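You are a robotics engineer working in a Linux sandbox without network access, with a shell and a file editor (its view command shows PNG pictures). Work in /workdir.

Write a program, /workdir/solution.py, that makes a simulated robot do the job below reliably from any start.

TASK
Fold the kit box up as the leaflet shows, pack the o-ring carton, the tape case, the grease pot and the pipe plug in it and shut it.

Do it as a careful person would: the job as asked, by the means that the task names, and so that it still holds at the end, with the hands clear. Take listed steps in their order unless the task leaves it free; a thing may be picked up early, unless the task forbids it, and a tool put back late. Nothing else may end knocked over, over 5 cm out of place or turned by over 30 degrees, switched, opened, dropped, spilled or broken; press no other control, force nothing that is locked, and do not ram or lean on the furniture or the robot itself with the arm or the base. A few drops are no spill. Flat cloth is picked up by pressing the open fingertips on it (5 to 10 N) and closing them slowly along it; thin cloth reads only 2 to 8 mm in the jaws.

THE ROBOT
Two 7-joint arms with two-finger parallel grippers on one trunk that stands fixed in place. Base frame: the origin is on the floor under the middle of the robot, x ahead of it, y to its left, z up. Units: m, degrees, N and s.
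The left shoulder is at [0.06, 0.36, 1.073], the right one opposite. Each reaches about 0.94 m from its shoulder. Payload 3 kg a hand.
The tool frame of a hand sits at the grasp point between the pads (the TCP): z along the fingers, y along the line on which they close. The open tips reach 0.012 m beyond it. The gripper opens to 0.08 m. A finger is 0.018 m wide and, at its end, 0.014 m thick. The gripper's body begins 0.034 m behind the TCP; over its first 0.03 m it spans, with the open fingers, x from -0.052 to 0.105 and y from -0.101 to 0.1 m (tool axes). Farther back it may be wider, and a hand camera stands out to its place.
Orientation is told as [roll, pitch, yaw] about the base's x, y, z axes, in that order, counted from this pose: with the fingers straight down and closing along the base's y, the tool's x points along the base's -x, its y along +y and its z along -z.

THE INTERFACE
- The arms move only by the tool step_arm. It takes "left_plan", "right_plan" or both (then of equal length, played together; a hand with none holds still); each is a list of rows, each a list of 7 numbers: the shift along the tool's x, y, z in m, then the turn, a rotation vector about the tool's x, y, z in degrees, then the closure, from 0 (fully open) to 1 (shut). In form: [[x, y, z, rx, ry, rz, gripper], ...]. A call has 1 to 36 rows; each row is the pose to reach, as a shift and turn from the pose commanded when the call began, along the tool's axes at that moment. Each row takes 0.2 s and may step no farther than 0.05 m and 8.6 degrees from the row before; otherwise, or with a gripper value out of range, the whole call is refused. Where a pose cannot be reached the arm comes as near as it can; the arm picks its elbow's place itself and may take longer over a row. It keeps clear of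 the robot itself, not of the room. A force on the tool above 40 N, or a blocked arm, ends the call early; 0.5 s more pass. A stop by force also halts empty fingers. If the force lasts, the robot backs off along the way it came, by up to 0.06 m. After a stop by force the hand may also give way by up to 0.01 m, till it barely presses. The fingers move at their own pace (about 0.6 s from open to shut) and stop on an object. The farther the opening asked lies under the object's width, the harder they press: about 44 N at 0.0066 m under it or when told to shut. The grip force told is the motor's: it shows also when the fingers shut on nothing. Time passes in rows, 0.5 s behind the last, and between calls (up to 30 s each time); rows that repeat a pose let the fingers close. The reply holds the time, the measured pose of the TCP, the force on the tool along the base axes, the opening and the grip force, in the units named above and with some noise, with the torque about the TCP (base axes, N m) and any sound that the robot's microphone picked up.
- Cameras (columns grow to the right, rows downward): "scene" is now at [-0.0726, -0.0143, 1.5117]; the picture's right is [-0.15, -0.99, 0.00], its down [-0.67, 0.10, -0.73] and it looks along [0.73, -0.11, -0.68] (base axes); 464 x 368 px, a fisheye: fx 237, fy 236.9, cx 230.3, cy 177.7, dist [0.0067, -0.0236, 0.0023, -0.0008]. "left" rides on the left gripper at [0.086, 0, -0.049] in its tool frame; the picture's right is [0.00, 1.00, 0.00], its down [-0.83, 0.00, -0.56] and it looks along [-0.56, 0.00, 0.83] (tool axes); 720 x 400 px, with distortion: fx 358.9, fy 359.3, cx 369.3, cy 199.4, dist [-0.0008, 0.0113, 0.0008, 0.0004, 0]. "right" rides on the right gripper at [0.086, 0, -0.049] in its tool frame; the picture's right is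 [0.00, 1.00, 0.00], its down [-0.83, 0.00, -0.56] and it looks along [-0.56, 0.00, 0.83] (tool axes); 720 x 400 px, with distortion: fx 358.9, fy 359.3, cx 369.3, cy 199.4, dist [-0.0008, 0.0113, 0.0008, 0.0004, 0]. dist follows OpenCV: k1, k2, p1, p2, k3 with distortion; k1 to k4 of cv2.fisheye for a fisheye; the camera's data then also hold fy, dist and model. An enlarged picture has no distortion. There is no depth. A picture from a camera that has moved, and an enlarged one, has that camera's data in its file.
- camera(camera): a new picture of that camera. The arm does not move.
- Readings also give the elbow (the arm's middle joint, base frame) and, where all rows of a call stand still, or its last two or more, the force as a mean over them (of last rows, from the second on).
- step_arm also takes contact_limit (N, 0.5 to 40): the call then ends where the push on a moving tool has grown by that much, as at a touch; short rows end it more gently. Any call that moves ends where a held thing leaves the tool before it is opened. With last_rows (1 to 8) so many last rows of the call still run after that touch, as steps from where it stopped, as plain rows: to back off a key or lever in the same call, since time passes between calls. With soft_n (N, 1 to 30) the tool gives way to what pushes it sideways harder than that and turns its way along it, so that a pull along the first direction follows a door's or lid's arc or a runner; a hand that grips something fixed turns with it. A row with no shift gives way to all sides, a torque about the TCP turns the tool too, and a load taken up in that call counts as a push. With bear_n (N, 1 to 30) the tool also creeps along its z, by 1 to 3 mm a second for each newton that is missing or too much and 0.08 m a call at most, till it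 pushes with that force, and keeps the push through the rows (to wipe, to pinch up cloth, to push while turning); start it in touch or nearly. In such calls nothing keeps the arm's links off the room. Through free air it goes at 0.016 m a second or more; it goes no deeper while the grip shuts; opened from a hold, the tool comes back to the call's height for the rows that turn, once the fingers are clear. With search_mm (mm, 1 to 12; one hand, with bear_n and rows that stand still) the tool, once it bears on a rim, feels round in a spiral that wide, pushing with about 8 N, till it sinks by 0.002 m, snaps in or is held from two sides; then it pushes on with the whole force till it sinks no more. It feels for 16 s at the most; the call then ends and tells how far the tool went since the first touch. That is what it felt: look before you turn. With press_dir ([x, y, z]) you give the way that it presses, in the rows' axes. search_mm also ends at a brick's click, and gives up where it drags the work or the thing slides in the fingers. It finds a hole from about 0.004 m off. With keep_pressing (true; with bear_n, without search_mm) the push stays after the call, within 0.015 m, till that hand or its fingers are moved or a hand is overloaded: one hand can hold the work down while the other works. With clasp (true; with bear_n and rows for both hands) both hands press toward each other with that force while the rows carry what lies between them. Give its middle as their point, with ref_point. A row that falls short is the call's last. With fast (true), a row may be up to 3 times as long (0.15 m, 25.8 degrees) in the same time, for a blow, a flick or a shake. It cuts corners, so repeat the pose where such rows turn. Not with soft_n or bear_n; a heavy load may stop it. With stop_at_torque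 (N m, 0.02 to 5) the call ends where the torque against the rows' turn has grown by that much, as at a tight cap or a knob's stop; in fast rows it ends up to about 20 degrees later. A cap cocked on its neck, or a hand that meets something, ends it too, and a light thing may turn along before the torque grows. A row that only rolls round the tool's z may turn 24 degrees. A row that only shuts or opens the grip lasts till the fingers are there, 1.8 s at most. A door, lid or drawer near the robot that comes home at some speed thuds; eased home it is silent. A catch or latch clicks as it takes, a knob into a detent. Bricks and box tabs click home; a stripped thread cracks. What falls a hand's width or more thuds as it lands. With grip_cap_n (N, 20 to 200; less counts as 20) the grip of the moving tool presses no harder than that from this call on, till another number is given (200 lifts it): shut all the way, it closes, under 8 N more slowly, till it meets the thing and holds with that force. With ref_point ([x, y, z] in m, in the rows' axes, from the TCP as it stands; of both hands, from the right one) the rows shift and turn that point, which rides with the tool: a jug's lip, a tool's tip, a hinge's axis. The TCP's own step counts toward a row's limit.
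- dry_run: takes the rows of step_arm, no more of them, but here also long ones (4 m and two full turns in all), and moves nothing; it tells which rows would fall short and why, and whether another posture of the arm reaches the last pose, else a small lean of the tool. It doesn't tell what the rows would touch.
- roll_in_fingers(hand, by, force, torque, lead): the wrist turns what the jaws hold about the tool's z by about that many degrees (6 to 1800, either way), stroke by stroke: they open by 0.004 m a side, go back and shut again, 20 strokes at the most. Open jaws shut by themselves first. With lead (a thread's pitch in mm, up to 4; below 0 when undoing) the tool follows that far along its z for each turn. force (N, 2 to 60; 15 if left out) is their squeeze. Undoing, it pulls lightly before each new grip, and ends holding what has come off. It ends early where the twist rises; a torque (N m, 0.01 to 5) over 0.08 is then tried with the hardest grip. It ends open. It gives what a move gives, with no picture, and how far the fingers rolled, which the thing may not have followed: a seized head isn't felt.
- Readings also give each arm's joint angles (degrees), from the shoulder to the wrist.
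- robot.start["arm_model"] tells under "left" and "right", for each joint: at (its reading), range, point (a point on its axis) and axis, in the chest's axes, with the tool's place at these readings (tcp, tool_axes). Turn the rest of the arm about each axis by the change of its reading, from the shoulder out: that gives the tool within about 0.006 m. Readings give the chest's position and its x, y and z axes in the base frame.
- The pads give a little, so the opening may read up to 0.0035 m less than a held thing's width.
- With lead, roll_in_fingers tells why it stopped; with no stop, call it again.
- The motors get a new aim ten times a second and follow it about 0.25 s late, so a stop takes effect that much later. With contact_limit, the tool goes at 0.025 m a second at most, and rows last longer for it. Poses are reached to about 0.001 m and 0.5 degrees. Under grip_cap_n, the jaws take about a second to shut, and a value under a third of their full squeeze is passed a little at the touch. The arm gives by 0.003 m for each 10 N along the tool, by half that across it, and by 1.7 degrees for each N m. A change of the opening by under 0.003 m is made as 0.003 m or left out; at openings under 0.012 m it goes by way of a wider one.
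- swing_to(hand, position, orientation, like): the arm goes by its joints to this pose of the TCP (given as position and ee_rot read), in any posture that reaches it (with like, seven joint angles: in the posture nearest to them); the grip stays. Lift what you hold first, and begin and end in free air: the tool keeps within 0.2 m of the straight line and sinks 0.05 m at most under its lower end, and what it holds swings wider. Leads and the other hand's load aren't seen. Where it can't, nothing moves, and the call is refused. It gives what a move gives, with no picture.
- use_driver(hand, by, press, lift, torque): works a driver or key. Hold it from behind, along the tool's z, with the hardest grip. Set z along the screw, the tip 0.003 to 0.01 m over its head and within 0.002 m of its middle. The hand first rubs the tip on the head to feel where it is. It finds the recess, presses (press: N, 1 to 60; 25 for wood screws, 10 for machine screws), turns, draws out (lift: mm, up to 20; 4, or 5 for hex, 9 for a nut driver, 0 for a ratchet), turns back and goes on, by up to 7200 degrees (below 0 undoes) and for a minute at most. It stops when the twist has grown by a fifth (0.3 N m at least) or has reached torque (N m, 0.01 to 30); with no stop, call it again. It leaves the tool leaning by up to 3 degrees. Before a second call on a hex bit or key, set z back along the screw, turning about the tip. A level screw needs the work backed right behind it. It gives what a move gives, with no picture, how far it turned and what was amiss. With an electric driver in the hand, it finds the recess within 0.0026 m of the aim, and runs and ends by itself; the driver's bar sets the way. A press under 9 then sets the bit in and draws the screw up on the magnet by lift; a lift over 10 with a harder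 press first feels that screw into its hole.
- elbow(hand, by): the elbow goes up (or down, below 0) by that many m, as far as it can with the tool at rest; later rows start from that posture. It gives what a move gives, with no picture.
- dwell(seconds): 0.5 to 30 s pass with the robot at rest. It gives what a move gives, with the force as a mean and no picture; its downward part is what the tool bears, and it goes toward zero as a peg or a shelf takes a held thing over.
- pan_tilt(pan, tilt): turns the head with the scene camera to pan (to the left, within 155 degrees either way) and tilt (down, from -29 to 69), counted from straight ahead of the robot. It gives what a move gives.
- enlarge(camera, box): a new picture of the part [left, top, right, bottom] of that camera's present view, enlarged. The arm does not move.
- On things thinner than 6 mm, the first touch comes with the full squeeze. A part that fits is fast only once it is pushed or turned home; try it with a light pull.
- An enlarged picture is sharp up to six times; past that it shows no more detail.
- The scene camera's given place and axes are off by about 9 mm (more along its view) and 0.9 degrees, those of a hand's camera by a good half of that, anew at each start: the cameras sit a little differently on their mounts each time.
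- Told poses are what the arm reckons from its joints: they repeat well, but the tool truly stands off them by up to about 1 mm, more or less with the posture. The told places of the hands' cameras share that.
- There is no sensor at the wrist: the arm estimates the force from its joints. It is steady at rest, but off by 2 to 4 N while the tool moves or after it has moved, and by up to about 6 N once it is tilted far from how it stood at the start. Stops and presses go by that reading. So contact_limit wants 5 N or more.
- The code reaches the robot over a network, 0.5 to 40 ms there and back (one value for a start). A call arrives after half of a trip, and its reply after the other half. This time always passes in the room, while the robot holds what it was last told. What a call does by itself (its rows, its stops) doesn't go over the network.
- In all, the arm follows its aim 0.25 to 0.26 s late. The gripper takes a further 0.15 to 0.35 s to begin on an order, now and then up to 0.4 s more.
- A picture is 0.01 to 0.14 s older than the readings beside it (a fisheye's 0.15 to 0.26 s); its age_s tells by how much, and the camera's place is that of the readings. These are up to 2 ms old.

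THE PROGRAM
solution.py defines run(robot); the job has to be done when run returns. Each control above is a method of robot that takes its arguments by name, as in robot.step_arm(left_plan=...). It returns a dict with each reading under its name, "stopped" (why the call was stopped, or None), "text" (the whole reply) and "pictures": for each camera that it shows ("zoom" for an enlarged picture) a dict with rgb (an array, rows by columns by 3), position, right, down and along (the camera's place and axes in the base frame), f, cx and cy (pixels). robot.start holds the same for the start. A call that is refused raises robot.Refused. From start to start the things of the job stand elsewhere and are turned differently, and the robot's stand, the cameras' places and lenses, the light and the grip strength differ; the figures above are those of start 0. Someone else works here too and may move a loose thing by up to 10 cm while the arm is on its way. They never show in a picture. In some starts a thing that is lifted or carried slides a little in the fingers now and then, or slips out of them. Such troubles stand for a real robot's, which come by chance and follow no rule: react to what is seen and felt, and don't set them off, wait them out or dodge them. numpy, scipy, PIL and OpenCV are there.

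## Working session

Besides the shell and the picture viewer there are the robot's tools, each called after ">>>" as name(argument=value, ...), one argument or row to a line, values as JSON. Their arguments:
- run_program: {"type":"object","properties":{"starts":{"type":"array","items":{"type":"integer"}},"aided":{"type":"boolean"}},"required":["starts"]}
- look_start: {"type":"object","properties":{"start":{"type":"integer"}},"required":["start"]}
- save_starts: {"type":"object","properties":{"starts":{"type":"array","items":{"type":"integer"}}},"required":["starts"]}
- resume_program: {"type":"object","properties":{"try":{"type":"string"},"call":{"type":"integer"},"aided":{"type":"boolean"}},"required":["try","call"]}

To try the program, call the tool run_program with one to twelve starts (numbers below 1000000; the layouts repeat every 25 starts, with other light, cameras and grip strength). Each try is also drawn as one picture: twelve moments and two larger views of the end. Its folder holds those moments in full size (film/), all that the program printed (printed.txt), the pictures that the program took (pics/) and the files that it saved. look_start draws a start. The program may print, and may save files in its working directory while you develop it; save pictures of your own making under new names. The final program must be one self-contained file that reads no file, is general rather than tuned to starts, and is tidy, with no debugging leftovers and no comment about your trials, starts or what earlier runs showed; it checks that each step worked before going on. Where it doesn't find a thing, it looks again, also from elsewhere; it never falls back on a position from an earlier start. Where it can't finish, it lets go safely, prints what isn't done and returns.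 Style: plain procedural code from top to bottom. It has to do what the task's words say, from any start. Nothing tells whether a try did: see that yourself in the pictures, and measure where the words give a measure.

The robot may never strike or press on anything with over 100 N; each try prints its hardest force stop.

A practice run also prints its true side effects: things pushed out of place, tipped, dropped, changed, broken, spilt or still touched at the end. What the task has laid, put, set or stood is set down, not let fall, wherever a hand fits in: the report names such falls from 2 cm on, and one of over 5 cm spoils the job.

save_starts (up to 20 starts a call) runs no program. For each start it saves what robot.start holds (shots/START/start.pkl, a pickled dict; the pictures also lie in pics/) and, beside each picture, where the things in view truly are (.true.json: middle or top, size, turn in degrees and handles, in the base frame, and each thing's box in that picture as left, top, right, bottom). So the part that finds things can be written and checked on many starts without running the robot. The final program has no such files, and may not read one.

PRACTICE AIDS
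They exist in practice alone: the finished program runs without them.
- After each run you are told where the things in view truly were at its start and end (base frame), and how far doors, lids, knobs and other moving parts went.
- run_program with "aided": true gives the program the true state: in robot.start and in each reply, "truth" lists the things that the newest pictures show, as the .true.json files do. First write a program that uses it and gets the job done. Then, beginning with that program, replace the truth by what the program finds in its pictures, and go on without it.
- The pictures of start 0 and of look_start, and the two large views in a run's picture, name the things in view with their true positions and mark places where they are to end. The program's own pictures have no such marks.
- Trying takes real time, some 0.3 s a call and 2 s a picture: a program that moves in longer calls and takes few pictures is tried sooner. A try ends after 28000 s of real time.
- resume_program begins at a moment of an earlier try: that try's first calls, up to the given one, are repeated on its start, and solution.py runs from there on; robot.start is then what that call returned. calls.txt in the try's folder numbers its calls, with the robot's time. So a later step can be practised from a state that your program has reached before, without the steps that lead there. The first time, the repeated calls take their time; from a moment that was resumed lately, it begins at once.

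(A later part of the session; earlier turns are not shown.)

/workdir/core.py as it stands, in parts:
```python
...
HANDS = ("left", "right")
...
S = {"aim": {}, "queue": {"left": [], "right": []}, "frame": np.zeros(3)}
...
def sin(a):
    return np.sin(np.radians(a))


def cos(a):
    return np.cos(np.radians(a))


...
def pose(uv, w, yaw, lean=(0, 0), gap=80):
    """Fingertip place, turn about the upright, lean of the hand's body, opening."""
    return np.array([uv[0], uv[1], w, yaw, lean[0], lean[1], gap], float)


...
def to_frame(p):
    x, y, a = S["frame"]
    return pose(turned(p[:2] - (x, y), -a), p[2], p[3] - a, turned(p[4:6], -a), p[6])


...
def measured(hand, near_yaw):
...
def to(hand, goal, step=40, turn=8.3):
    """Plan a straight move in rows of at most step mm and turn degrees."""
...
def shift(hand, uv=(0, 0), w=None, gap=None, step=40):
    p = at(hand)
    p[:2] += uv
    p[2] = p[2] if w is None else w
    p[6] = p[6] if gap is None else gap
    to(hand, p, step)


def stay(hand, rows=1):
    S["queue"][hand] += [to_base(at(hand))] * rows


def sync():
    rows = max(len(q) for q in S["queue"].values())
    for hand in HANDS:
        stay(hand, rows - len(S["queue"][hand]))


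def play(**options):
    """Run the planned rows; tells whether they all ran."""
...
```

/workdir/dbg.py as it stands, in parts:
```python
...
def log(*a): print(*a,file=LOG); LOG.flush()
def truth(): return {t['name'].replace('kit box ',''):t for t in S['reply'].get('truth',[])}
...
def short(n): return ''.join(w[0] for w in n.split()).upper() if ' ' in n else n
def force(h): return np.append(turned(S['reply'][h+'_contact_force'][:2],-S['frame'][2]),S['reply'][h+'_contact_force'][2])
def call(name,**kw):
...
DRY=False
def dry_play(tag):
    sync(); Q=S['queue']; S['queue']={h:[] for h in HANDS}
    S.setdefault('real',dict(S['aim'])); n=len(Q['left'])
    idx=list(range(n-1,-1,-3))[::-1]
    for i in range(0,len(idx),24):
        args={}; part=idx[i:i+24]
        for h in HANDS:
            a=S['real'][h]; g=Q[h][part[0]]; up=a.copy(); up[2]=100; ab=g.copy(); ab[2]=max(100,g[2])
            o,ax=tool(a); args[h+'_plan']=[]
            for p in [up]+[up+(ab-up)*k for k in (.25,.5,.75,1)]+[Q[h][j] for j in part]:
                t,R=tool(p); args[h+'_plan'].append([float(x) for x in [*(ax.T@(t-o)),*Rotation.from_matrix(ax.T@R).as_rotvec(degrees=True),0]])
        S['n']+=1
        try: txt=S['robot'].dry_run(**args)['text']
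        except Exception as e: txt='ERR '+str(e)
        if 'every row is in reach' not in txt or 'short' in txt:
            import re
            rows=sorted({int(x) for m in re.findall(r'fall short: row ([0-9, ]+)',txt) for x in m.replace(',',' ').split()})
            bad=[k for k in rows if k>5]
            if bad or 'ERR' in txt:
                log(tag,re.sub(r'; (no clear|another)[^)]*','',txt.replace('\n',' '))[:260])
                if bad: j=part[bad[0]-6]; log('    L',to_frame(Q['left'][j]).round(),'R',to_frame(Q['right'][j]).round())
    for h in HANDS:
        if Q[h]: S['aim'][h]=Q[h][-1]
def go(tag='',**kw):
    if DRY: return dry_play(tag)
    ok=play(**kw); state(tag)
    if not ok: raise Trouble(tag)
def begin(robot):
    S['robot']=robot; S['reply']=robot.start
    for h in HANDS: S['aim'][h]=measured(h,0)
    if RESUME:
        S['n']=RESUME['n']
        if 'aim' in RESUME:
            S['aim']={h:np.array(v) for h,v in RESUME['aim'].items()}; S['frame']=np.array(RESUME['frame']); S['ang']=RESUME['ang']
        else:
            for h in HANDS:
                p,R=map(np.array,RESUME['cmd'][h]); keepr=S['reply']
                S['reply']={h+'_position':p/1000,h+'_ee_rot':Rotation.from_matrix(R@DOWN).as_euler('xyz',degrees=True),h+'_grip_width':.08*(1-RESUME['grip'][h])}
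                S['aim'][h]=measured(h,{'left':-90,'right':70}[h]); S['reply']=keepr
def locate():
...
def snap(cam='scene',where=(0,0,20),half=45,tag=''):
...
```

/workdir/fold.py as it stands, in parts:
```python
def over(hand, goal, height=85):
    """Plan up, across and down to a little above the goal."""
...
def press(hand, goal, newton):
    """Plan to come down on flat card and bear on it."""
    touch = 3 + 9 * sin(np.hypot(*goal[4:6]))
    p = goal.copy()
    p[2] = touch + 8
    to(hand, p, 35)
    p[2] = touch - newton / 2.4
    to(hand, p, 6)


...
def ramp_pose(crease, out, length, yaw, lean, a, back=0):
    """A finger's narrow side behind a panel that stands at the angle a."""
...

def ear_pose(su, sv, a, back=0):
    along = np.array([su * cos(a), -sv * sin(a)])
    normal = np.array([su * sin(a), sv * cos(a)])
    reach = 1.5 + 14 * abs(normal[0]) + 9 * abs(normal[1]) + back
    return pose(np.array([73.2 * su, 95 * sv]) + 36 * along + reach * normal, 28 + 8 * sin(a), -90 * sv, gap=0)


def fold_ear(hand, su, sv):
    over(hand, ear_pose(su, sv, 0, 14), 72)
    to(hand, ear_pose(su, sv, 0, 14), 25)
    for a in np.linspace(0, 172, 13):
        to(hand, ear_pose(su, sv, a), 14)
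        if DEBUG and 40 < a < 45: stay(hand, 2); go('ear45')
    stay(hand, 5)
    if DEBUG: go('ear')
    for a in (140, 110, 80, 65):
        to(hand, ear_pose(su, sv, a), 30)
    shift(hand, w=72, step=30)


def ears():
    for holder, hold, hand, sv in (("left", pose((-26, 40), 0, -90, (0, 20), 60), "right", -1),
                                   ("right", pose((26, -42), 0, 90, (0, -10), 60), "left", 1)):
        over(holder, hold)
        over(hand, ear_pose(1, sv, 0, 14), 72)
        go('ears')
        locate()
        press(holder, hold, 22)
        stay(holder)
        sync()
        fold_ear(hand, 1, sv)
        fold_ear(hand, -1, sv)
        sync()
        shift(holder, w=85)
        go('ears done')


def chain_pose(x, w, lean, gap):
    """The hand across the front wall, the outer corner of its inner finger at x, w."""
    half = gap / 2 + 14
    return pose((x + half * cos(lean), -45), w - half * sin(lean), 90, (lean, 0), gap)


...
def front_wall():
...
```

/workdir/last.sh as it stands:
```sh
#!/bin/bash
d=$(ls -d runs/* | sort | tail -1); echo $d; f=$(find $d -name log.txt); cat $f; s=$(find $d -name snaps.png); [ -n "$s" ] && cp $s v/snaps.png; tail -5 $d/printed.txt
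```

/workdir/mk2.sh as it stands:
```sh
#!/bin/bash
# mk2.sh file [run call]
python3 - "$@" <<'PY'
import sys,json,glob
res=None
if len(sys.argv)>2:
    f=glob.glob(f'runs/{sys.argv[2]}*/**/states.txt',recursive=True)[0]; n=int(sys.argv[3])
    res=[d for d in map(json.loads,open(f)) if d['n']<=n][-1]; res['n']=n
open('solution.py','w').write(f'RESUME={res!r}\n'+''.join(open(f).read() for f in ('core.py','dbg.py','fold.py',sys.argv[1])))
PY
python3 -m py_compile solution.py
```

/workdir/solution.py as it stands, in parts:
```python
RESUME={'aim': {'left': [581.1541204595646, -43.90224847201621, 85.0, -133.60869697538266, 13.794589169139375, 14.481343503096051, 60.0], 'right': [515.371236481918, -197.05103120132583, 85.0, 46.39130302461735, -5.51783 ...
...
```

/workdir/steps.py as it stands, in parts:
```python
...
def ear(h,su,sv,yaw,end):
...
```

```bash
cd /workdir && ./last.sh
```

```text
runs/022_start15
frame [575.3 -90.2 -43.2] 9
ear45 left hand would fall short: row 10, 11 (row 10: the arm would meet the other arm; short by 0.011 m and 0.0 degrees)
    L [113.  92.  32. -90.   0.   0.   0.] R [ 26. -42.  -5.  90.  -0. -10.  60.]
ear left hand would fall short: row 5, 6 (row 5: the arm would meet the other arm; short by 0.022 m and 3.0 degrees) right hand would fall short: row 5, 6 (row 5: the arm would meet the other arm; short by 0.01 m and 0.0 degrees)
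    L [101.  66.  36. -90.   0.   0.   0.] R [ 26. -42.  -5.  90.  -0. -10.  60.]
ear45 left hand would fall short: row 7 (row 7: the arm would meet the other arm; short by 0.012 m and 0.0 degrees)
    L [105.  70.  35. -90.   0.   0.   0.] R [ 26. -42.  -5.  90.  -0. -10.  60.]
#36 ears t=72 L[-25.7  39.6  85.2] F[0. 1. 0.] g60.2 q[ 46 -18  50 -91] R[ 108.8 -119.4   72.4] F[-2.  1. -2.] g0.0 q[ -9   6  30 -39] | LS=74 RS=75 box[-0. -0.  2.] y0 t0
frame [575.3 -90.2 -43.2] 9
#37 ear45 t=76 L[-24.7  39.8   5.6] F[-3.  2. 20.] g60.2 q[ 41 -21  44 -91] R[111.7 -84.1  33.8] F[ 0. -2. -3.] g0.0 q[ -9   8  28 -39] | LFE=25 LS=91 RS=75 box[2. 1. 1.] y0 t0
#38 ear t=80 R[ 38.8 -77.8  29.2] F[-0.  0. -2.] g0.0 q[ -7   7  24 -31] | LFE=170 LS=66 RS=75 box[2. 1. 1.] y0 t0
#39 ear45 t=84 R[-112.   -83.6   33.2] F[-1. -2. -1.] g0.0 q[ -4   4  20 -12] | LBE=23 LFE=91 LS=91 RS=75 box[2. 1. 1.] y0 t0
   ! 40 right hand out of reach, approached as far as the arm can: row 4 (row 4: the arm would meet the other arm; short by 0.011 m and 0.0 degrees)
#40 ear t=85 R[-93.3 -61.5  36.2] F[-2.  0. -2.] g0.0 q[ -4   4  22 -14] | LBE=78 LFE=91 LS=90 RS=75 box[2. 1. 1.] y0 t0
TROUBLE ear
real 28
```

```bash
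cd /workdir && python3 - <<'PY'
s=open('fold.py').read()
a=s.index('def ear_pose'); b=s.index('def chain_pose')
s=s[:a]+'''def ear_pose(su, sv, a, back=0):
    along = np.array([su * cos(a), -sv * sin(a)])
    normal = np.array([su * sin(a), sv * cos(a)])
    reach = 1.5 + 9 * abs(normal[0]) + 14 * abs(normal[1]) + back
    hinge = np.array([73.2 * su, np.interp(a, [90, 170], [90, 95]) * sv])
    return pose(hinge + 36 * along + reach * normal, 28 + 4 * sin(a), 180, gap=0)


def fold_ear(hand, su, sv):
    over(hand, ear_pose(su, sv, 0, 20), 72)
    to(hand, ear_pose(su, sv, 0, 20), 25)
    for a in np.linspace(0, 172, 13):
        to(hand, ear_pose(su, sv, a), 14)
        if DEBUG and 70 < a < 75: stay(hand, 2); go('ear72')
    stay(hand, 5)
    if DEBUG: go('ear')
    for a in (140, 110, 80, 65):
        to(hand, ear_pose(su, sv, a), 30)
    shift(hand, w=72, step=30)


def ears():
    hold = pose((-235, 0), 0, 0)
    over("left", hold)
    over("right", ear_pose(1, -1, 0, 20), 72)
    go('ears')
    locate()
    press("left", hold, 22)
    sync()
    for su, sv in ((1, -1), (1, 1), (-1, 1), (-1, -1)):
        fold_ear("right", su, sv)
    sync()
    shift("left", w=85)
    go('ears done')


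'''+s[b:]
open('fold.py','w').write(s)
s=open('dbg.py').read()
s=s.replace("bad=[k for k in rows if k>5]","bad=[max(k,6) for k in rows if k>4]")
open('dbg.py','w').write(s)
PY
cat > e1.py <<'E'
DEBUG=True
def job():
    global DRY
    locate()
    ears(); snap()
    front_wall(); snap()
E
./mk2.sh e1.py 021 23 && python3 fake.py
```

```text
sim time 56.499999999999986
[]
```

>>> resume_program(
  try="021_start15",
  call=23,
  aided=true,
)

```text
start 15: the program ran to its end; ended at 76 s after 4 calls; force stops 1, the hardest at 40 N; side effects: kit box lid is still touched; picture: runs/023_start15/film.png
truly, at the start (base frame, m): kit box middle [0.621, -0.054, 0.761], turned 53.0 degrees; o-ring carton middle [0.851, -0.284, 0.775], turned -46.0 degrees; kit box inside top [0.62, -0.053, 0.763], turned 53.0 degrees; tape case middle [0.915, -0.352, 0.774], turned -46.0 degrees; grease pot middle [0.791, -0.343, 0.775], turned -46.0 degrees; pipe plug middle [0.856, -0.41, 0.775], turned -31.0 degrees; kit box back wall middle [0.54, 0.006, 0.761], turned to 0.0 degrees (shut 90.0, open 0.0); kit box right side middle [0.687, 0.035, 0.761], turned to -0.0 degrees (shut 90.0, open 0.0); kit box right back ear middle [0.606, 0.095, 0.761], turned to -0.0 degrees (shut 90.0, open 0.0); outlet tailpiece middle [0.753, 0.084, 0.791], turned -159.0 degrees; outlet union nut middle [0.746, 0.101, 0.791], turned 21.0 degrees; clear check valve middle [0.724, 0.158, 0.791], turned 21.0 degrees; kit box front wall middle [0.702, -0.114, 0.761], turned to 0.0 degrees (shut 90.0, open 0.0); kit box lid middle [0.463, 0.063, 0.761], turned to -0.0 degrees (shut 90.0, open 0.0); kit box right lid wing middle [0.521, 0.145, 0.761], turned to 0.0 degrees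 (shut 90.0, open 0.0); kit box right front ear middle [0.769, -0.026, 0.761], turned to 0.0 degrees (shut 90.0, open 0.0)
truly, at the end (base frame, m): kit box middle [0.575, -0.09, 0.762], turned 47.0 degrees; o-ring carton middle [0.851, -0.284, 0.775], turned -46.0 degrees; kit box inside top [0.574, -0.089, 0.763], turned 47.0 degrees; tape case middle [0.915, -0.352, 0.774], turned -46.0 degrees; kit box lid middle [0.432, 0.044, 0.761], turned to 0.0 degrees (shut 90.0, open 0.0); kit box lid flap middle [0.366, 0.106, 0.762], turned to 0.1 degrees (shut 90.0, open 0.0); kit box left front ear middle [0.587, -0.228, 0.785], turned to 0.0 degrees (shut 90.0, open 0.0); kit box left lid wing middle [0.361, -0.027, 0.762], turned to 0.1 degrees (shut 90.0, open 0.0); kit box left side middle [0.512, -0.158, 0.785], turned to 73.9 degrees (shut 90.0, open 0.0); kit box back wall middle [0.502, -0.021, 0.762], turned to -0.0 degrees (shut 90.0, open 0.0); kit box front wall middle [0.649, -0.159, 0.762], turned to 0.0 degrees (shut 90.0, open 0.0); kit box wall top middle [0.669, -0.178, 0.762], turned to -0.0 degrees (shut 90.0, open 0.0); kit box inner wall middle [0.689, -0.196, 0.762], turned to -0.0 degrees (shut 90.0, open 0.0); kit box left back ear middle [0.439, -0.089, 0.785], turned to 0.0 degrees (shut 90.0, open 0.0); kit box right back ear middle [0.566, 0.046, 0.785], turned to -0.6 degrees (shut 90.0, open 0.0); kit box right front ear middle [0.714, -0.092, 0.785], turned to -0.6 degrees (shut 90.0, open 0.0)
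truly, parts that move: kit box back wall turns from 90 (shut) to 0 (open) degrees: 0 at the start, 0 to 0 on the way, -0 at the end; kit box right side turns from 90 (shut) to 0 (open) degrees: -0 at the start, -0 to 75.1 on the way, 75.1 at the end; kit box right back ear turns from 90 (shut) to 0 (open) degrees: -0 at the start, -0.6 to -0 on the way, -0.6 at the end; kit box front wall turns from 90 (shut) to 0 (open) degrees: 0 at the start, 0 to 0 on the way, 0 at the end; kit box lid turns from 90 (shut) to 0 (open) degrees: -0 at the start, -0 to -0 on the way, 0 at the end; kit box right lid wing turns from 90 (shut) to 0 (open) degrees: 0 at the start, 0 to 0.1 on the way, 0.1 at the end; kit box right front ear turns from 90 (shut) to 0 (open) degrees: 0 at the start, -0.6 to 0 on the way, -0.6 at the end; kit box left side turns from 90 (shut) to 0 (open) degrees: 73.9 at the start, 73.9 to 73.9 on the way, 73.9 at the end
```

```bash
cd /workdir && ./last.sh
```

```text
runs/023_start15
frame [575.3 -90.2 -43.2] 9
#24 ears t=74 L[-234.8   -0.    85.3] F[-0.  2.  0.] g80.1 q[ 31 -10  26   4] R[ 109. -125.   72.] F[ 1.  1. -1.] g0.0 q[   3   -2   29 -124] | LS=74 RS=75 box[-0. -0.  2.] y0 t0
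frame [575.3 -90.2 -43.2] 9
   STOP 25 stopped in row 6 (left hand): the force on the tool passed its limit at 40 N (the readings are from after the stop); the commanded pose is now the measured one
#25 ear72 t=76 L[-235.4   -0.5    3. ] F[-0.  2.  0.] g80.1 q[ 18 -28  16  17] R[ 109.1 -125.2   72.2] F[-0. -1.  0.] g0.0 q[   3   -2   29 -124] | LS=74 RS=75 box[-0. -0.  2.] y0 t0
TROUBLE ear72
real 5
```

```bash
cd /workdir && cat > e1.py <<'E'
DEBUG=True
def job():
    def rep(tag):
        m=to_frame(measured('left',0)); log(tag,m[:3].round(2),m[4:6].round(1),force('left').round(1),S['reply']['left_moment'],S['reply']['stopped'] and S['reply']['stopped'][:30], S['reply']['t'])
    for lean in (0,8):
        h=pose((-235,0),12,0,(lean,0))
        to('left',h); play()
        for w in (4,2,0,-2,-4,-6):
            h[2]=w+9*sin(lean); to('left',h,2); stay('left',2); ok=play(); rep(f'lean{lean} w{w}')
            if not ok: break
        h[2]=12; to('left',h,5); play()
    for lean in (0,8):
        h=pose((-235,0),6,0,(lean,0)); to('left',h,5); play()
        stay('left',5); play(bear_n=20,keep_pressing=True); rep('bear'); log(S['reply']['text'][-400:])
        call('dwell',seconds=1); rep('dwell')
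        S['aim']['left']=np.append(measured('left',0)[:6],80)
        h[2]=14; to('left',h,5); play(); rep('up')
E
./mk2.sh e1.py 023 24; cat runs/023*/states.txt | cut -c1-100 | head -3
```

```text
{"aim": {"left": [581.1541204595646, -43.90224847201621, 85.0, -133.60869697538266, 13.7945891691393
{"aim": {"left": [403.9354752093771, 70.62682896487041, 85.0, -43.17506652345447, 0.0, 0.0, 80.0], "
{"aim": {"left": [403.9354752093771, 70.62682896487041, 85.0, -43.17506652345447, 0.0, 0.0, 80.0], "
```

>>> resume_program(
  try="021_start15",
  call=23,
  aided=true,
)

```text
start 15: the program ran to its end; ended at 109 s after 25 calls; force stops 0; side effects: none; picture: runs/024_start15/film.png
truly, at the start (base frame, m): kit box middle [0.621, -0.054, 0.761], turned 53.0 degrees; o-ring carton middle [0.851, -0.284, 0.775], turned -46.0 degrees; kit box inside top [0.62, -0.053, 0.763], turned 53.0 degrees; tape case middle [0.915, -0.352, 0.774], turned -46.0 degrees; grease pot middle [0.791, -0.343, 0.775], turned -46.0 degrees; pipe plug middle [0.856, -0.41, 0.775], turned -31.0 degrees; kit box back wall middle [0.54, 0.006, 0.761], turned to 0.0 degrees (shut 90.0, open 0.0); kit box right side middle [0.687, 0.035, 0.761], turned to -0.0 degrees (shut 90.0, open 0.0); kit box right back ear middle [0.606, 0.095, 0.761], turned to -0.0 degrees (shut 90.0, open 0.0); outlet tailpiece middle [0.753, 0.084, 0.791], turned -159.0 degrees; outlet union nut middle [0.746, 0.101, 0.791], turned 21.0 degrees; clear check valve middle [0.724, 0.158, 0.791], turned 21.0 degrees; kit box front wall middle [0.702, -0.114, 0.761], turned to 0.0 degrees (shut 90.0, open 0.0); kit box lid middle [0.463, 0.063, 0.761], turned to -0.0 degrees (shut 90.0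, open 0.0); kit box right lid wing middle [0.521, 0.145, 0.761], turned to 0.0 degrees (shut 90.0, open 0.0); kit box right front ear middle [0.769, -0.026, 0.761], turned to 0.0 degrees (shut 90.0, open 0.0)
truly, at the end (base frame, m): kit box middle [0.441, 0.072, 0.762], turned 78.0 degrees; o-ring carton middle [0.851, -0.284, 0.775], turned -46.0 degrees; kit box back wall middle [0.342, 0.093, 0.762], turned to 0.0 degrees (shut 90.0, open 0.0); kit box left side middle [0.421, -0.02, 0.785], turned to 73.3 degrees (shut 90.0, open 0.0); kit box left back ear middle [0.323, 0.002, 0.784], turned to 0.0 degrees (shut 90.0, open 0.0); kit box right side middle [0.461, 0.162, 0.785], turned to 74.8 degrees (shut 90.0, open 0.0); kit box right back ear middle [0.363, 0.184, 0.785], turned to -0.6 degrees (shut 90.0, open 0.0); kit box front wall middle [0.539, 0.05, 0.762], turned to 0.0 degrees (shut 90.0, open 0.0); kit box lid middle [0.249, 0.114, 0.761], turned to -0.1 degrees (shut 90.0, open 0.0); kit box left front ear middle [0.521, -0.042, 0.785], turned to 0.0 degrees (shut 90.0, open 0.0); kit box wall top middle [0.566, 0.044, 0.762], turned to -0.0 degrees (shut 90.0, open 0.0); kit box right front ear middle [0.561, 0.14, 0.785], turned to -0.6 degrees (shut 90.0, open 0.0); kit box left lid wing middle [0.225, 0.017, 0.761], turned to 0.0 degrees (shut 90.0, open 0.0); kit box inner wall middle [0.592, 0.038, 0.762], turned to -0.0 degrees (shut 90.0, open 0.0); kit box right lid wing middle [0.268, 0.212, 0.761], turned to 0.0 degrees (shut 90.0, open 0.0); kit box lid flap middle [0.16, 0.133, 0.761], turned to 0.0 degrees (shut 90.0, open 0.0)
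truly, parts that move: kit box back wall turns from 90 (shut) to 0 (open) degrees: 0 at the start, 0 to 0 on the way, 0 at the end; kit box right side turns from 90 (shut) to 0 (open) degrees: -0 at the start, -0 to 75.1 on the way, 74.8 at the end; kit box right back ear turns from 90 (shut) to 0 (open) degrees: -0 at the start, -0.6 to -0 on the way, -0.6 at the end; kit box front wall turns from 90 (shut) to 0 (open) degrees: 0 at the start, 0 to 0 on the way, 0 at the end; kit box lid turns from 90 (shut) to 0 (open) degrees: -0 at the start, -0.1 to -0 on the way, -0.1 at the end; kit box right lid wing turns from 90 (shut) to 0 (open) degrees: 0 at the start, 0 to 0 on the way, 0 at the end; kit box right front ear turns from 90 (shut) to 0 (open) degrees: 0 at the start, -0.6 to 0 on the way, -0.6 at the end; kit box left side turns from 90 (shut) to 0 (open) degrees: 73.9 at the start, 73.3 to 73.9 on the way, 73.3 at the end
```

```bash
cd /workdir && python3 - <<'PY'
s=open('dbg.py').read()
s=s.replace("S['ang']=RESUME['ang']\n","S['ang']=RESUME['ang']\n            assert all(np.linalg.norm(measured(h,0)[:3]-S['aim'][h][:3])<25 for h in HANDS),'state mismatch'\n")
open('dbg.py','w').write(s)
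s=open('e1.py').read()
s=s.replace("    for lean in (0,8):\n        h=pose((-235,0),12","    over('left',pose((-235,0),0,0)); over('right',ear_pose(1,-1,0,20)); play()\n    for lean in (0,8):\n        h=pose((-235,0),12",1)
open('e1.py','w').write(s)
PY
./mk2.sh e1.py 021 23
```

```text
(no output)
```

>>> resume_program(
  try="021_start15",
  call=23,
  aided=true,
)

```text
start 15: the program ran to its end; ended at 103 s after 25 calls; force stops 0; side effects: none; picture: runs/025_start15/film.png
truly, at the start (base frame, m): kit box middle [0.621, -0.054, 0.761], turned 53.0 degrees; o-ring carton middle [0.851, -0.284, 0.775], turned -46.0 degrees; kit box inside top [0.62, -0.053, 0.763], turned 53.0 degrees; tape case middle [0.915, -0.352, 0.774], turned -46.0 degrees; grease pot middle [0.791, -0.343, 0.775], turned -46.0 degrees; pipe plug middle [0.856, -0.41, 0.775], turned -31.0 degrees; kit box back wall middle [0.54, 0.006, 0.761], turned to 0.0 degrees (shut 90.0, open 0.0); kit box right side middle [0.687, 0.035, 0.761], turned to -0.0 degrees (shut 90.0, open 0.0); kit box right back ear middle [0.606, 0.095, 0.761], turned to -0.0 degrees (shut 90.0, open 0.0); outlet tailpiece middle [0.753, 0.084, 0.791], turned -159.0 degrees; outlet union nut middle [0.746, 0.101, 0.791], turned 21.0 degrees; clear check valve middle [0.724, 0.158, 0.791], turned 21.0 degrees; kit box front wall middle [0.702, -0.114, 0.761], turned to 0.0 degrees (shut 90.0, open 0.0); kit box lid middle [0.463, 0.063, 0.761], turned to -0.0 degrees (shut 90.0, open 0.0); kit box right lid wing middle [0.521, 0.145, 0.761], turned to 0.0 degrees (shut 90.0, open 0.0); kit box right front ear middle [0.769, -0.026, 0.761], turned to 0.0 degrees (shut 90.0,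 open 0.0)
truly, at the end (base frame, m): kit box middle [0.576, -0.091, 0.762], turned 47.0 degrees; kit box inside top [0.575, -0.09, 0.763], turned 47.0 degrees; kit box lid middle [0.433, 0.043, 0.761], turned to 0.0 degrees (shut 90.0, open 0.0); kit box lid flap middle [0.366, 0.105, 0.762], turned to 0.1 degrees (shut 90.0, open 0.0); kit box left front ear middle [0.587, -0.229, 0.785], turned to 0.0 degrees (shut 90.0, open 0.0); kit box left lid wing middle [0.362, -0.028, 0.762], turned to 0.1 degrees (shut 90.0, open 0.0); kit box left side middle [0.512, -0.159, 0.785], turned to 73.9 degrees (shut 90.0, open 0.0); kit box back wall middle [0.502, -0.022, 0.762], turned to -0.0 degrees (shut 90.0, open 0.0); kit box front wall middle [0.649, -0.16, 0.762], turned to 0.0 degrees (shut 90.0, open 0.0); kit box wall top middle [0.669, -0.178, 0.762], turned to -0.0 degrees (shut 90.0, open 0.0); kit box right back ear middle [0.566, 0.045, 0.785], turned to -0.6 degrees (shut 90.0, open 0.0); kit box inner wall middle [0.689, -0.197, 0.762], turned to -0.0 degrees (shut 90.0, open 0.0); kit box right front ear middle [0.714, -0.093, 0.785], turned to -0.6 degrees (shut 90.0, open 0.0); kit box right side middle [0.639, -0.023, 0.785], turned to 75.1 degrees (shut 90.0, open 0.0); green goods tray middle [0.853, -0.346, 0.766], turned -46.0 degrees; clear check valve middle [0.724, 0.158, 0.791], turned 21.0 degrees
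truly, parts that move: kit box back wall turns from 90 (shut) to 0 (open) degrees: 0 at the start, 0 to 0 on the way, -0 at the end; kit box right side turns from 90 (shut) to 0 (open) degrees: -0 at the start, -0 to 75.1 on the way, 75.1 at the end; kit box right back ear turns from 90 (shut) to 0 (open) degrees: -0 at the start, -0.6 to -0 on the way, -0.6 at the end; kit box front wall turns from 90 (shut) to 0 (open) degrees: 0 at the start, 0 to 0 on the way, 0 at the end; kit box lid turns from 90 (shut) to 0 (open) degrees: -0 at the start, -0 to -0 on the way, 0 at the end; kit box right lid wing turns from 90 (shut) to 0 (open) degrees: 0 at the start, 0 to 0 on the way, 0 at the end; kit box right front ear turns from 90 (shut) to 0 (open) degrees: 0 at the start, -0.6 to 0 on the way, -0.6 at the end; kit box left side turns from 90 (shut) to 0 (open) degrees: 73.9 at the start, 73.9 to 73.9 on the way, 73.9 at the end
```

```bash
cd /workdir && ./last.sh | cut -c1-260
```

```text
runs/025_start15
lean0 w4 [-234.6   -0.     4.4] [ 0.1 -0.1] [-0.3  0.6 -0.1] [-0.1, -0.14, -0.15] None 76.9
lean0 w2 [-234.8    0.1    3.3] [ 0.1 -0. ] [-1.2  1.9  1.8] [-0.27, -0.04, -0.1] None 78.1
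lean0 w0 [-234.8    0.1    3.2] [ 0.1 -0. ] [-3.   2.   7.4] [-0.28, -0.01, -0.1] None 79.2
lean0 w-2 [-234.9   -0.     3.1] [ 0.1 -0. ] [-4.8  2.  13.2] [-0.25, 0.0, -0.1] None 80.3
lean0 w-4 [-234.9   -0.     3.1] [0. 0.] [-6.5  2.1 18.8] [-0.25, 0.04, -0.11] None 81.4
lean0 w-6 [-234.8    0.1    3. ] [0. 0.] [-8.4  2.1 24.6] [-0.25, 0.08, -0.1] None 82.6
lean8 w4 [-235.5    0.2    5.4] [ 7.8 -0. ] [0.3 1.8 0.2] [-0.27, 0.18, -0.13] None 86.3
lean8 w2 [-235.2    0.2    4. ] [ 7.8 -0. ] [-1.   1.9  2.3] [-0.32, 0.12, -0.13] None 87.5
lean8 w0 [-234.6   -0.1    4.3] [ 7.7 -0. ] [-3.5  1.5  7.4] [-0.44, 0.08, -0.1] None 88.6
lean8 w-2 [-234.5   -0.1    4.2] [ 7.6 -0. ] [-6.8  1.7 13.7] [-0.44, 0.08, -0.1] None 89.7
lean8 w-4 [-234.5   -0.1    4. ] [ 7.6 -0. ] [-9.2  1.6 19.7] [-0.47, 0.1, -0.1] None 90.8
lean8 w-6 [-234.5   -0.1    4. ] [ 7.5 -0. ] [-10.4   1.7  22.8] [-0.48, 0.1, -0.09] None 92.0
bear [-234.2   -0.1    2.9] [-0.1  0. ] [-6.5  2.4 20.6] [-0.36, 0.22, 0.02] None 95.7
.64]
right_moment: [0.03, -0.18, -0.18]
right_grip_width: 0.0
right_finger_force: 27.5
right_joint angles: [6.4, 15.5, 4.8, 134.6, -2.5, 29.8, -123.0]
right_elbow: [0.2221, -0.335, 1.3549]
left joints allow a turn about the tool's z of: [250.0, -170.0]
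chest position: [-0.0003, 0.0002, 1.073]
chest axes: [[1.0, 0.0, 0.0004], [0.0, 1.0, -0.0001], [-0.0004, 0.0001, 1.0]]
head pan, tilt: [14.1, 25.4]
dwell [-234.2   -0.1    2.9] [-0.1  0. ] [-6.5  2.2 20.9] [-0.35, 0.22, 0.02] None 97.2
up [-235.4    0.5    7.5] [-0.  -0.1] [ 0.4  1.9 -0.3] [-0.24, 0.06, -0.14] None 98.4
bear [-234.7    0.2    3.9] [ 7.6 -0.1] [-4.8  1.8 22. ] [-0.35, 0.17, -0.14] None 100.8
1.14, -1.66]
right_moment: [0.06, -0.2, -0.19]
right_grip_width: 0.0
right_finger_force: 27.2
right_joint angles: [6.4, 15.5, 4.8, 134.6, -2.5, 29.8, -123.0]
right_elbow: [0.2221, -0.335, 1.3549]
left joints allow a turn about the tool's z of: [250.0, -160.0]
chest position: [-0.0004, 0.0001, 1.073]
chest axes: [[1.0, 0.0, 0.0004], [0.0, 1.0, 0.0], [-0.0004, 0.0, 1.0]]
head pan, tilt: [14.1, 25.4]
dwell [-234.7    0.2    3.9] [ 7.6 -0.1] [-4.6  1.9 21.9] [-0.35, 0.18, -0.15] None 102.3
up [-236.5   -0.3    6.2] [8.3 0.1] [ 0.3  0.7 -0.3] [-0.04, 0.12, -0.2] None 103.4
real 37
```

```bash
cd /workdir && python3 - <<'PY'
s=open('fold.py').read()
s=s.replace('''    p[2] = touch + 8
    to(hand, p, 35)
    p[2] = touch - newton / 2.4
    to(hand, p, 6)''','''    p[2] = touch + 12
    to(hand, p, 35)
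    p[2] = touch + 4
    to(hand, p, 8)
    p[2] = touch - newton / 2.6
    to(hand, p, 2.6)''')
s=s.replace('press("left", hold, 22)','press("left", hold, 19)')
open('fold.py','w').write(s)
PY
cat > e1.py <<'E'
DEBUG=True
def job():
    locate()
    ears(); snap()
    front_wall(); snap()
E
./mk2.sh e1.py 021 23 && python3 fake.py
```

```text
Traceback (most recent call last):
  File "/workdir/fake.py", line 25, in <module>
    r=R(); G['run'](r); print('sim time',r.t); print([l for l in open('log.txt') if 'TROUBLE' in l])
           ~~~~~~~~^^^
  File "<string>", line 240, in run
  File "<string>", line 196, in begin
AssertionError: state mismatch
```

>>> resume_program(
  try="021_start15",
  call=23,
  aided=true,
)

```text
start 15: the program ran to its end; ended at 124 s after 21 calls; force stops 1, the hardest at 44 N; side effects: kit box inner is still touched; kit box right side is still touched; picture: runs/026_start15/film.png
truly, at the start (base frame, m): kit box middle [0.621, -0.054, 0.761], turned 53.0 degrees; o-ring carton middle [0.851, -0.284, 0.775], turned -46.0 degrees; kit box inside top [0.62, -0.053, 0.763], turned 53.0 degrees; tape case middle [0.915, -0.352, 0.774], turned -46.0 degrees; grease pot middle [0.791, -0.343, 0.775], turned -46.0 degrees; pipe plug middle [0.856, -0.41, 0.775], turned -31.0 degrees; kit box back wall middle [0.54, 0.006, 0.761], turned to 0.0 degrees (shut 90.0, open 0.0); kit box right side middle [0.687, 0.035, 0.761], turned to -0.0 degrees (shut 90.0, open 0.0); kit box right back ear middle [0.606, 0.095, 0.761], turned to -0.0 degrees (shut 90.0, open 0.0); outlet tailpiece middle [0.753, 0.084, 0.791], turned -159.0 degrees; outlet union nut middle [0.746, 0.101, 0.791], turned 21.0 degrees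; clear check valve middle [0.724, 0.158, 0.791], turned 21.0 degrees; kit box front wall middle [0.702, -0.114, 0.761], turned to 0.0 degrees (shut 90.0, open 0.0); kit box lid middle [0.463, 0.063, 0.761], turned to -0.0 degrees (shut 90.0, open 0.0); kit box right lid wing middle [0.521, 0.145, 0.761], turned to 0.0 degrees (shut 90.0, open 0.0); kit box right front ear middle [0.769, -0.026, 0.761], turned to 0.0 degrees (shut 90.0, open 0.0)
truly, at the end (base frame, m): kit box middle [0.573, -0.09, 0.761], turned 45.0 degrees; kit box inside top [0.571, -0.088, 0.763], turned 45.0 degrees; kit box right side middle [0.634, -0.028, 0.786], turned to 89.9 degrees (shut 90.0, open 0.0); kit box left front ear middle [0.568, -0.174, 0.786], turned to 125.1 degrees (shut 90.0, open 0.0); kit box wall top middle [0.623, -0.141, 0.81], turned to 82.7 degrees (shut 90.0, open 0.0); kit box right back ear middle [0.563, 0.005, 0.785], turned to 89.6 degrees (shut 90.0, open 0.0); kit box inner wall middle [0.604, -0.121, 0.809], turned to 8.3 degrees (shut 90.0, open 0.0); kit box front wall middle [0.626, -0.143, 0.786], turned to 91.3 degrees (shut 90.0, open 0.0); kit box left side middle [0.511, -0.151, 0.786], turned to 89.1 degrees (shut 90.0, open 0.0); kit box right front ear middle [0.659, -0.093, 0.786], turned to 109.9 degrees (shut 90.0, open 0.0); kit box back wall middle [0.502, -0.018, 0.761], turned to 0.0 degrees (shut 90.0, open 0.0); kit box left back ear middle [0.478, -0.079, 0.786], turned to 88.1 degrees (shut 90.0, open 0.0); kit box right lid wing middle [0.503, 0.123, 0.762], turned to 0.2 degrees (shut 90.0, open 0.0); kit box lid middle [0.434, 0.05, 0.761], turned to -0.0 degrees (shut 90.0, open 0.0); inlet union nut middle [0.702, 0.215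, 0.791], turned -159.0 degrees; kit box left lid wing middle [0.361, -0.019, 0.762], turned to 0.1 degrees (shut 90.0, open 0.0)
truly, parts that move: kit box back wall turns from 90 (shut) to 0 (open) degrees: 0 at the start, -1 to 7.9 on the way, 0 at the end; kit box right side turns from 90 (shut) to 0 (open) degrees: -0 at the start, -0 to 92 on the way, 89.9 at the end; kit box right back ear turns from 90 (shut) to 0 (open) degrees: -0 at the start, -0.6 to 168.1 on the way, 89.6 at the end; kit box front wall turns from 90 (shut) to 0 (open) degrees: 0 at the start, 0 to 91.6 on the way, 91.3 at the end; kit box lid turns from 90 (shut) to 0 (open) degrees: -0 at the start, -0 to 0.7 on the way, -0 at the end; kit box right lid wing turns from 90 (shut) to 0 (open) degrees: 0 at the start, 0 to 0.2 on the way, 0.2 at the end; kit box right front ear turns from 90 (shut) to 0 (open) degrees: 0 at the start, 0 to 116.9 on the way, 109.9 at the end; kit box left side turns from 90 (shut) to 0 (open) degrees: 73.9 at the start, 65.4 to 90 on the way, 89.1 at the end
```

```bash
cd /workdir && ./last.sh | cut -c1-260
```

```text
runs/026_start15
frame [575.3 -90.2 -43.2] 9
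#24 ears t=74 L[-234.8    0.3   85.1] F[-1.  2. -0.] g80.1 q[ 31 -10  26   4] R[ 109.2 -126.    71.3] F[ 1.  1. -1.] g0.0 q[   3   -2   28 -124] | LS=74 RS=75 box[-0. -0.  2.] y0 t0
frame [575.3 -90.2 -43.2] 9
#25 ear72 t=79 L[-234.3    0.1    2.8] F[-3.  1. 21.] g80.1 q[ 18 -28  15  17] R[ 98.2 -60.2  32.3] F[ 1. -0. -2.] g0.0 q[   4   -4   28 -118] | LFE=70 LS=90 RS=75 box[0. 2. 2.] y0 t0
#26 ear t=82 R[ 39.3 -73.9  28.8] F[-1.  0. -1.] g0.0 q[   5   -5   24 -112] | LFE=170 LS=66 RS=75 box[0. 2. 2.] y0 t0
#27 ear72 t=87 R[98.1 59.9 32.3] F[ 1.  2. -1.] g0.0 q[   4   -4   40 -113] | LFE=91 LS=65 RS=91 box[ 2. -1.  2.] y0 t0
#28 ear t=90 R[39.6 73.  28.8] F[ 1. -2. -2.] g0.0 q[   5   -5   39 -107] | LFE=91 LS=65 RS=66 box[ 2. -1.  2.] y0 t0
#29 ear72 t=96 R[-98.7  60.5  32.2] F[-1.  0. -1.] g0.0 q[ 76 -84  74 -57] | LFE=91 LS=65 RBE=66 RS=90 box[ 2. -1.  2.] y0 t0
#30 ear t=99 R[-40.   73.1  28.4] F[-1. -2. -1.] g0.0 q[ 75 -83  73 -64] | LFE=91 LS=65 RBE=168 RS=66 box[ 2. -1.  2.] y0 t0
#31 ear72 t=104 R[-98.7 -60.2  31.9] F[ 0.  0. -2.] g0.0 q[ 77 -87  71 -51] | LBE=67 LFE=91 LS=90 RBE=90 RS=66 box[ 2. -1.  2.] y0 t0
#32 ear t=107 R[-40.4 -73.6  28.6] F[-1. -1. -1.] g0.0 q[ 76 -87  70 -58] | LBE=166 LFE=91 LS=66 RBE=90 RS=66 box[ 2. -1.  2.] y0 t0
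#33 ears done t=110 L[-235.6   -0.3   84.9] F[-0.  1. -1.] g80.1 q[ 32 -10  26   4] R[-102.7  -64.    71.7] F[ 0.  0. -2.] g0.0 q[ 82 -83  74 -52] | LBE=88 LFE=91 LS=66 RBE=90 RS=66 box[ 1. -2.  2.] y0 t0
#36 front t=112 L[-34.9  90.6  84.7] F[-2.  2.  1.] g44.0 q[ 22 -20  30   3] R[203.3 -45.5  84.7] F[-3.  0. -2.] g0.0 q[ 78 -62  80  -9] | LBE=88 LFE=91 LS=66 RBE=90 RS=66 box[ 1. -2.  2.] y0 t0
frame [575.4 -91.6 -43.5] 6
#37 pinched t=115 L[-35.   86.3  24.7] F[0. 2. 2.] g2.8 q[ 19 -24  25   5] R[203.6 -45.3  14.4] F[-1.  2. -1.] g0.0 q[ 72 -66  74 -10] | LBE=88 LFE=90 LS=66 RBE=90 RS=90 box[1. 0. 1.] y0 t0
#38 pitched t=116 L[-39.1  86.3  30.3] F[-0.  1.  1.] g2.8 q[ 17 -26  12   7] | BW=8 LBE=88 LFE=90 LS=66 RBE=90 RS=90 box[-0. -1. 12.] y0 t8
#39 level t=118 L[-35.6  86.7  25.1] F[-4.  3.  4.] g2.8 q[ 20 -26  24   6] R[178.8 -44.8  30.5] F[ 2.  1. -2.] g0.0 q[ 74 -65  74  -6] | FW=16 IW=8 LBE=88 LFE=90 LS=66 RBE=90 RS=92 WT=9 box[-0. -1.  5.] y-1 t2
#40 upright t=120 R[ 92.3 -45.   85.9] F[ 2. -3.  1.] g0.0 q[ 78 -75  70  13] | FW=84 IW=6 LBE=88 LFE=90 LS=66 RBE=90 RS=90 WT=7 box[-0. -1.  2.] y-1 t0
#41 flat t=122 R[ 62.2 -44.9  59.5] F[ 4. -1.  2.] g43.1 q[ 75 -78  68  18] | FW=92 IW=13 LBE=88 LFE=125 LS=78 RBE=90 RS=90 WT=67 box[-4. -1.  1.] y-2 t0
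   STOP 43 stopped in row 5 (right hand): the force on the tool passed its limit at 44 N (the readings are from after the stop); the commanded pose is now the measured one
#43 straddle t=124 R[ 60.8 -43.4  50.6] F[ 2. -1.  5.] g43.7 q[ 74 -77  66  16] | FW=91 IW=8 LBE=88 LFE=125 LS=89 RBE=90 RFE=110 RS=90 WT=83 box[-3. -0.  1.] y-2 t0
TROUBLE straddle
real 128
```

View /workdir/v/snaps.png

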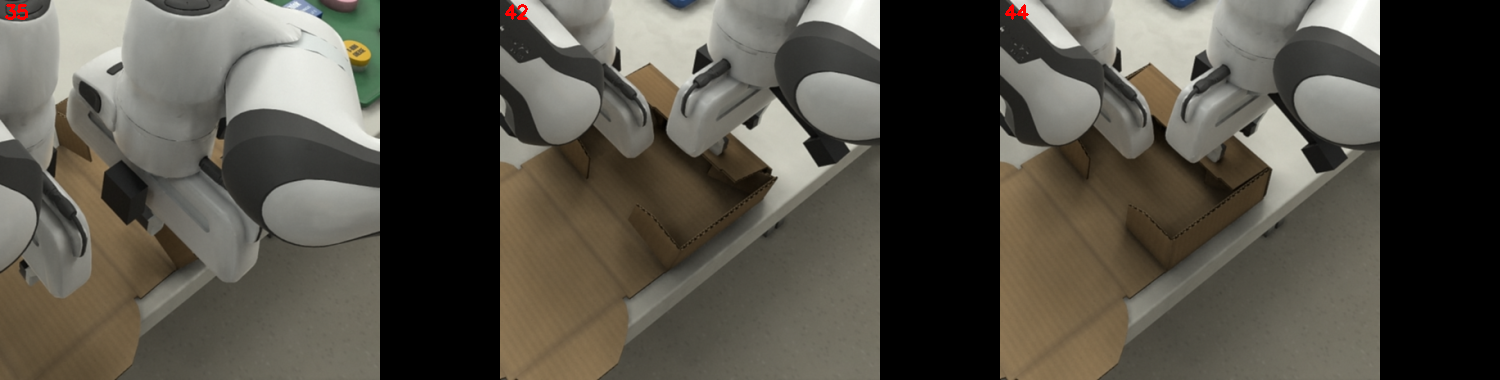

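View /workdir/runs/026_start15/film.png

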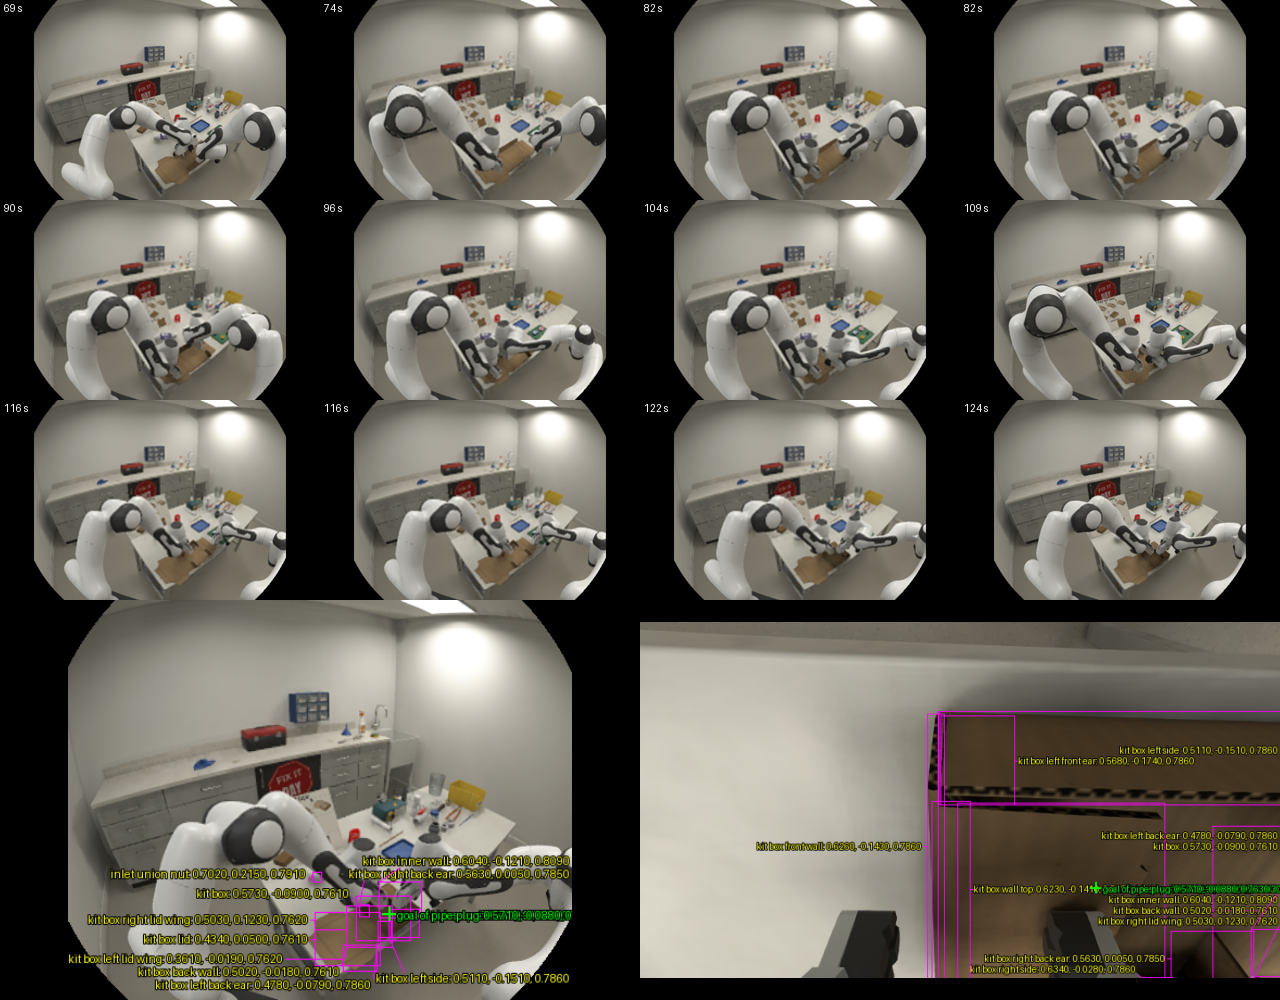

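```bash
cd /workdir && for r in 014 015 018; do echo $r; grep -hE "S=1[0-9][0-9]|side" runs/$r*/log.txt | cut -c1-200 | head -14; done
```

```text
014
#43 to 125 t=123 R[  0.1 -78.1  30.5] F[-1.4 -3.3  0.2] g80 | LS=124 RLW=1 RS=8 box[ 0.7 -0.7  1. ] y46 t0
#46 to 125 t=140 R[  0.2 -78.8  30.1] F[ 1.5 -3.4 -0.3] g80 | LS=124 RLW=1 RS=8 box[ 1.4 -1.4  1. ] y46 t0
#50 to 125 t=162 R[  0.1 -78.5  30.1] F[ 0.  -3.5  1.6] g80 | LS=126 RLW=1 RS=8 box[ 0.7 -2.1  1. ] y46 t0
#54 to 125 t=189 R[ -0.3 -78.1  29.9] F[ 0.2 -2.7  1.5] g80 | LS=126 RLW=1 RS=8 box[ 0.7 -2.1  1. ] y46 t0
#58 to 125 t=236 R[  0.  -78.4  29.9] F[ 0.9 -3.4  0.9] g80 | LS=126 RLW=1 RS=8 box[ 0.7 -2.1  1. ] y46 t0
#63 to 125 t=314 R[  0.1 -78.6  29.6] F[-0.2 -3.7  1.9] g80 | LS=126 RLW=1 RS=8 box[ 0.7 -2.1  1. ] y46 t0
015
#17 folded t=41 L[-26.2  76.4  23.1] F[0. 6. 2.] g0.0 | RS=130 box[1. 0. 1.] y-0 t0
#21 folded t=58 R[ 26.3 -77.3  23.7] F[-2. -4.  0.] g0.0 | LS=125 RS=72 box[2. 2. 1.] y0 t0
018
#15 folded t=40 L[-25.8  73.7  21.2] F[-1.  6.  5.] g0.0 q[ 5 24 49 59] | RS=135 box[ 0. -0.  1.] y-0 t0
```

```bash
cd /workdir && sed -i 's/assert all(np.linalg/assert "fk" in __import__("os").getcwd() or all(np.linalg/' dbg.py && cat > e1.py <<'E'
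DEBUG=True
def job():
    def behind(a, back=0): return ramp_pose((-26, 86.5), (0, 1), 47.8, 90, 22, a, back)
    for a in (147,153,160,167,174,181):
        to('left',behind(a),2); stay('left',2); go(f'a{a}')
        log('   ears',[(short(n),t['now']) for n,t in truth().items() if 'ear' in n or 'side' in n or 'wall' in n and 'now' in t])
        if np.linalg.norm(force('left'))>22: break
    snap()
    stay('left',5)
    for b in np.linspace(a, 95, 6)[1:]: to('left', behind(b))
    shift('left', (0,22), w=45, step=15); shift('left',w=85); go('off'); snap()
    log('   ears',[(short(n),t['now']) for n,t in truth().items() if 'ear' in n or 'side' in n])
E
./mk2.sh e1.py 021 15
```

```text
(no output)
```

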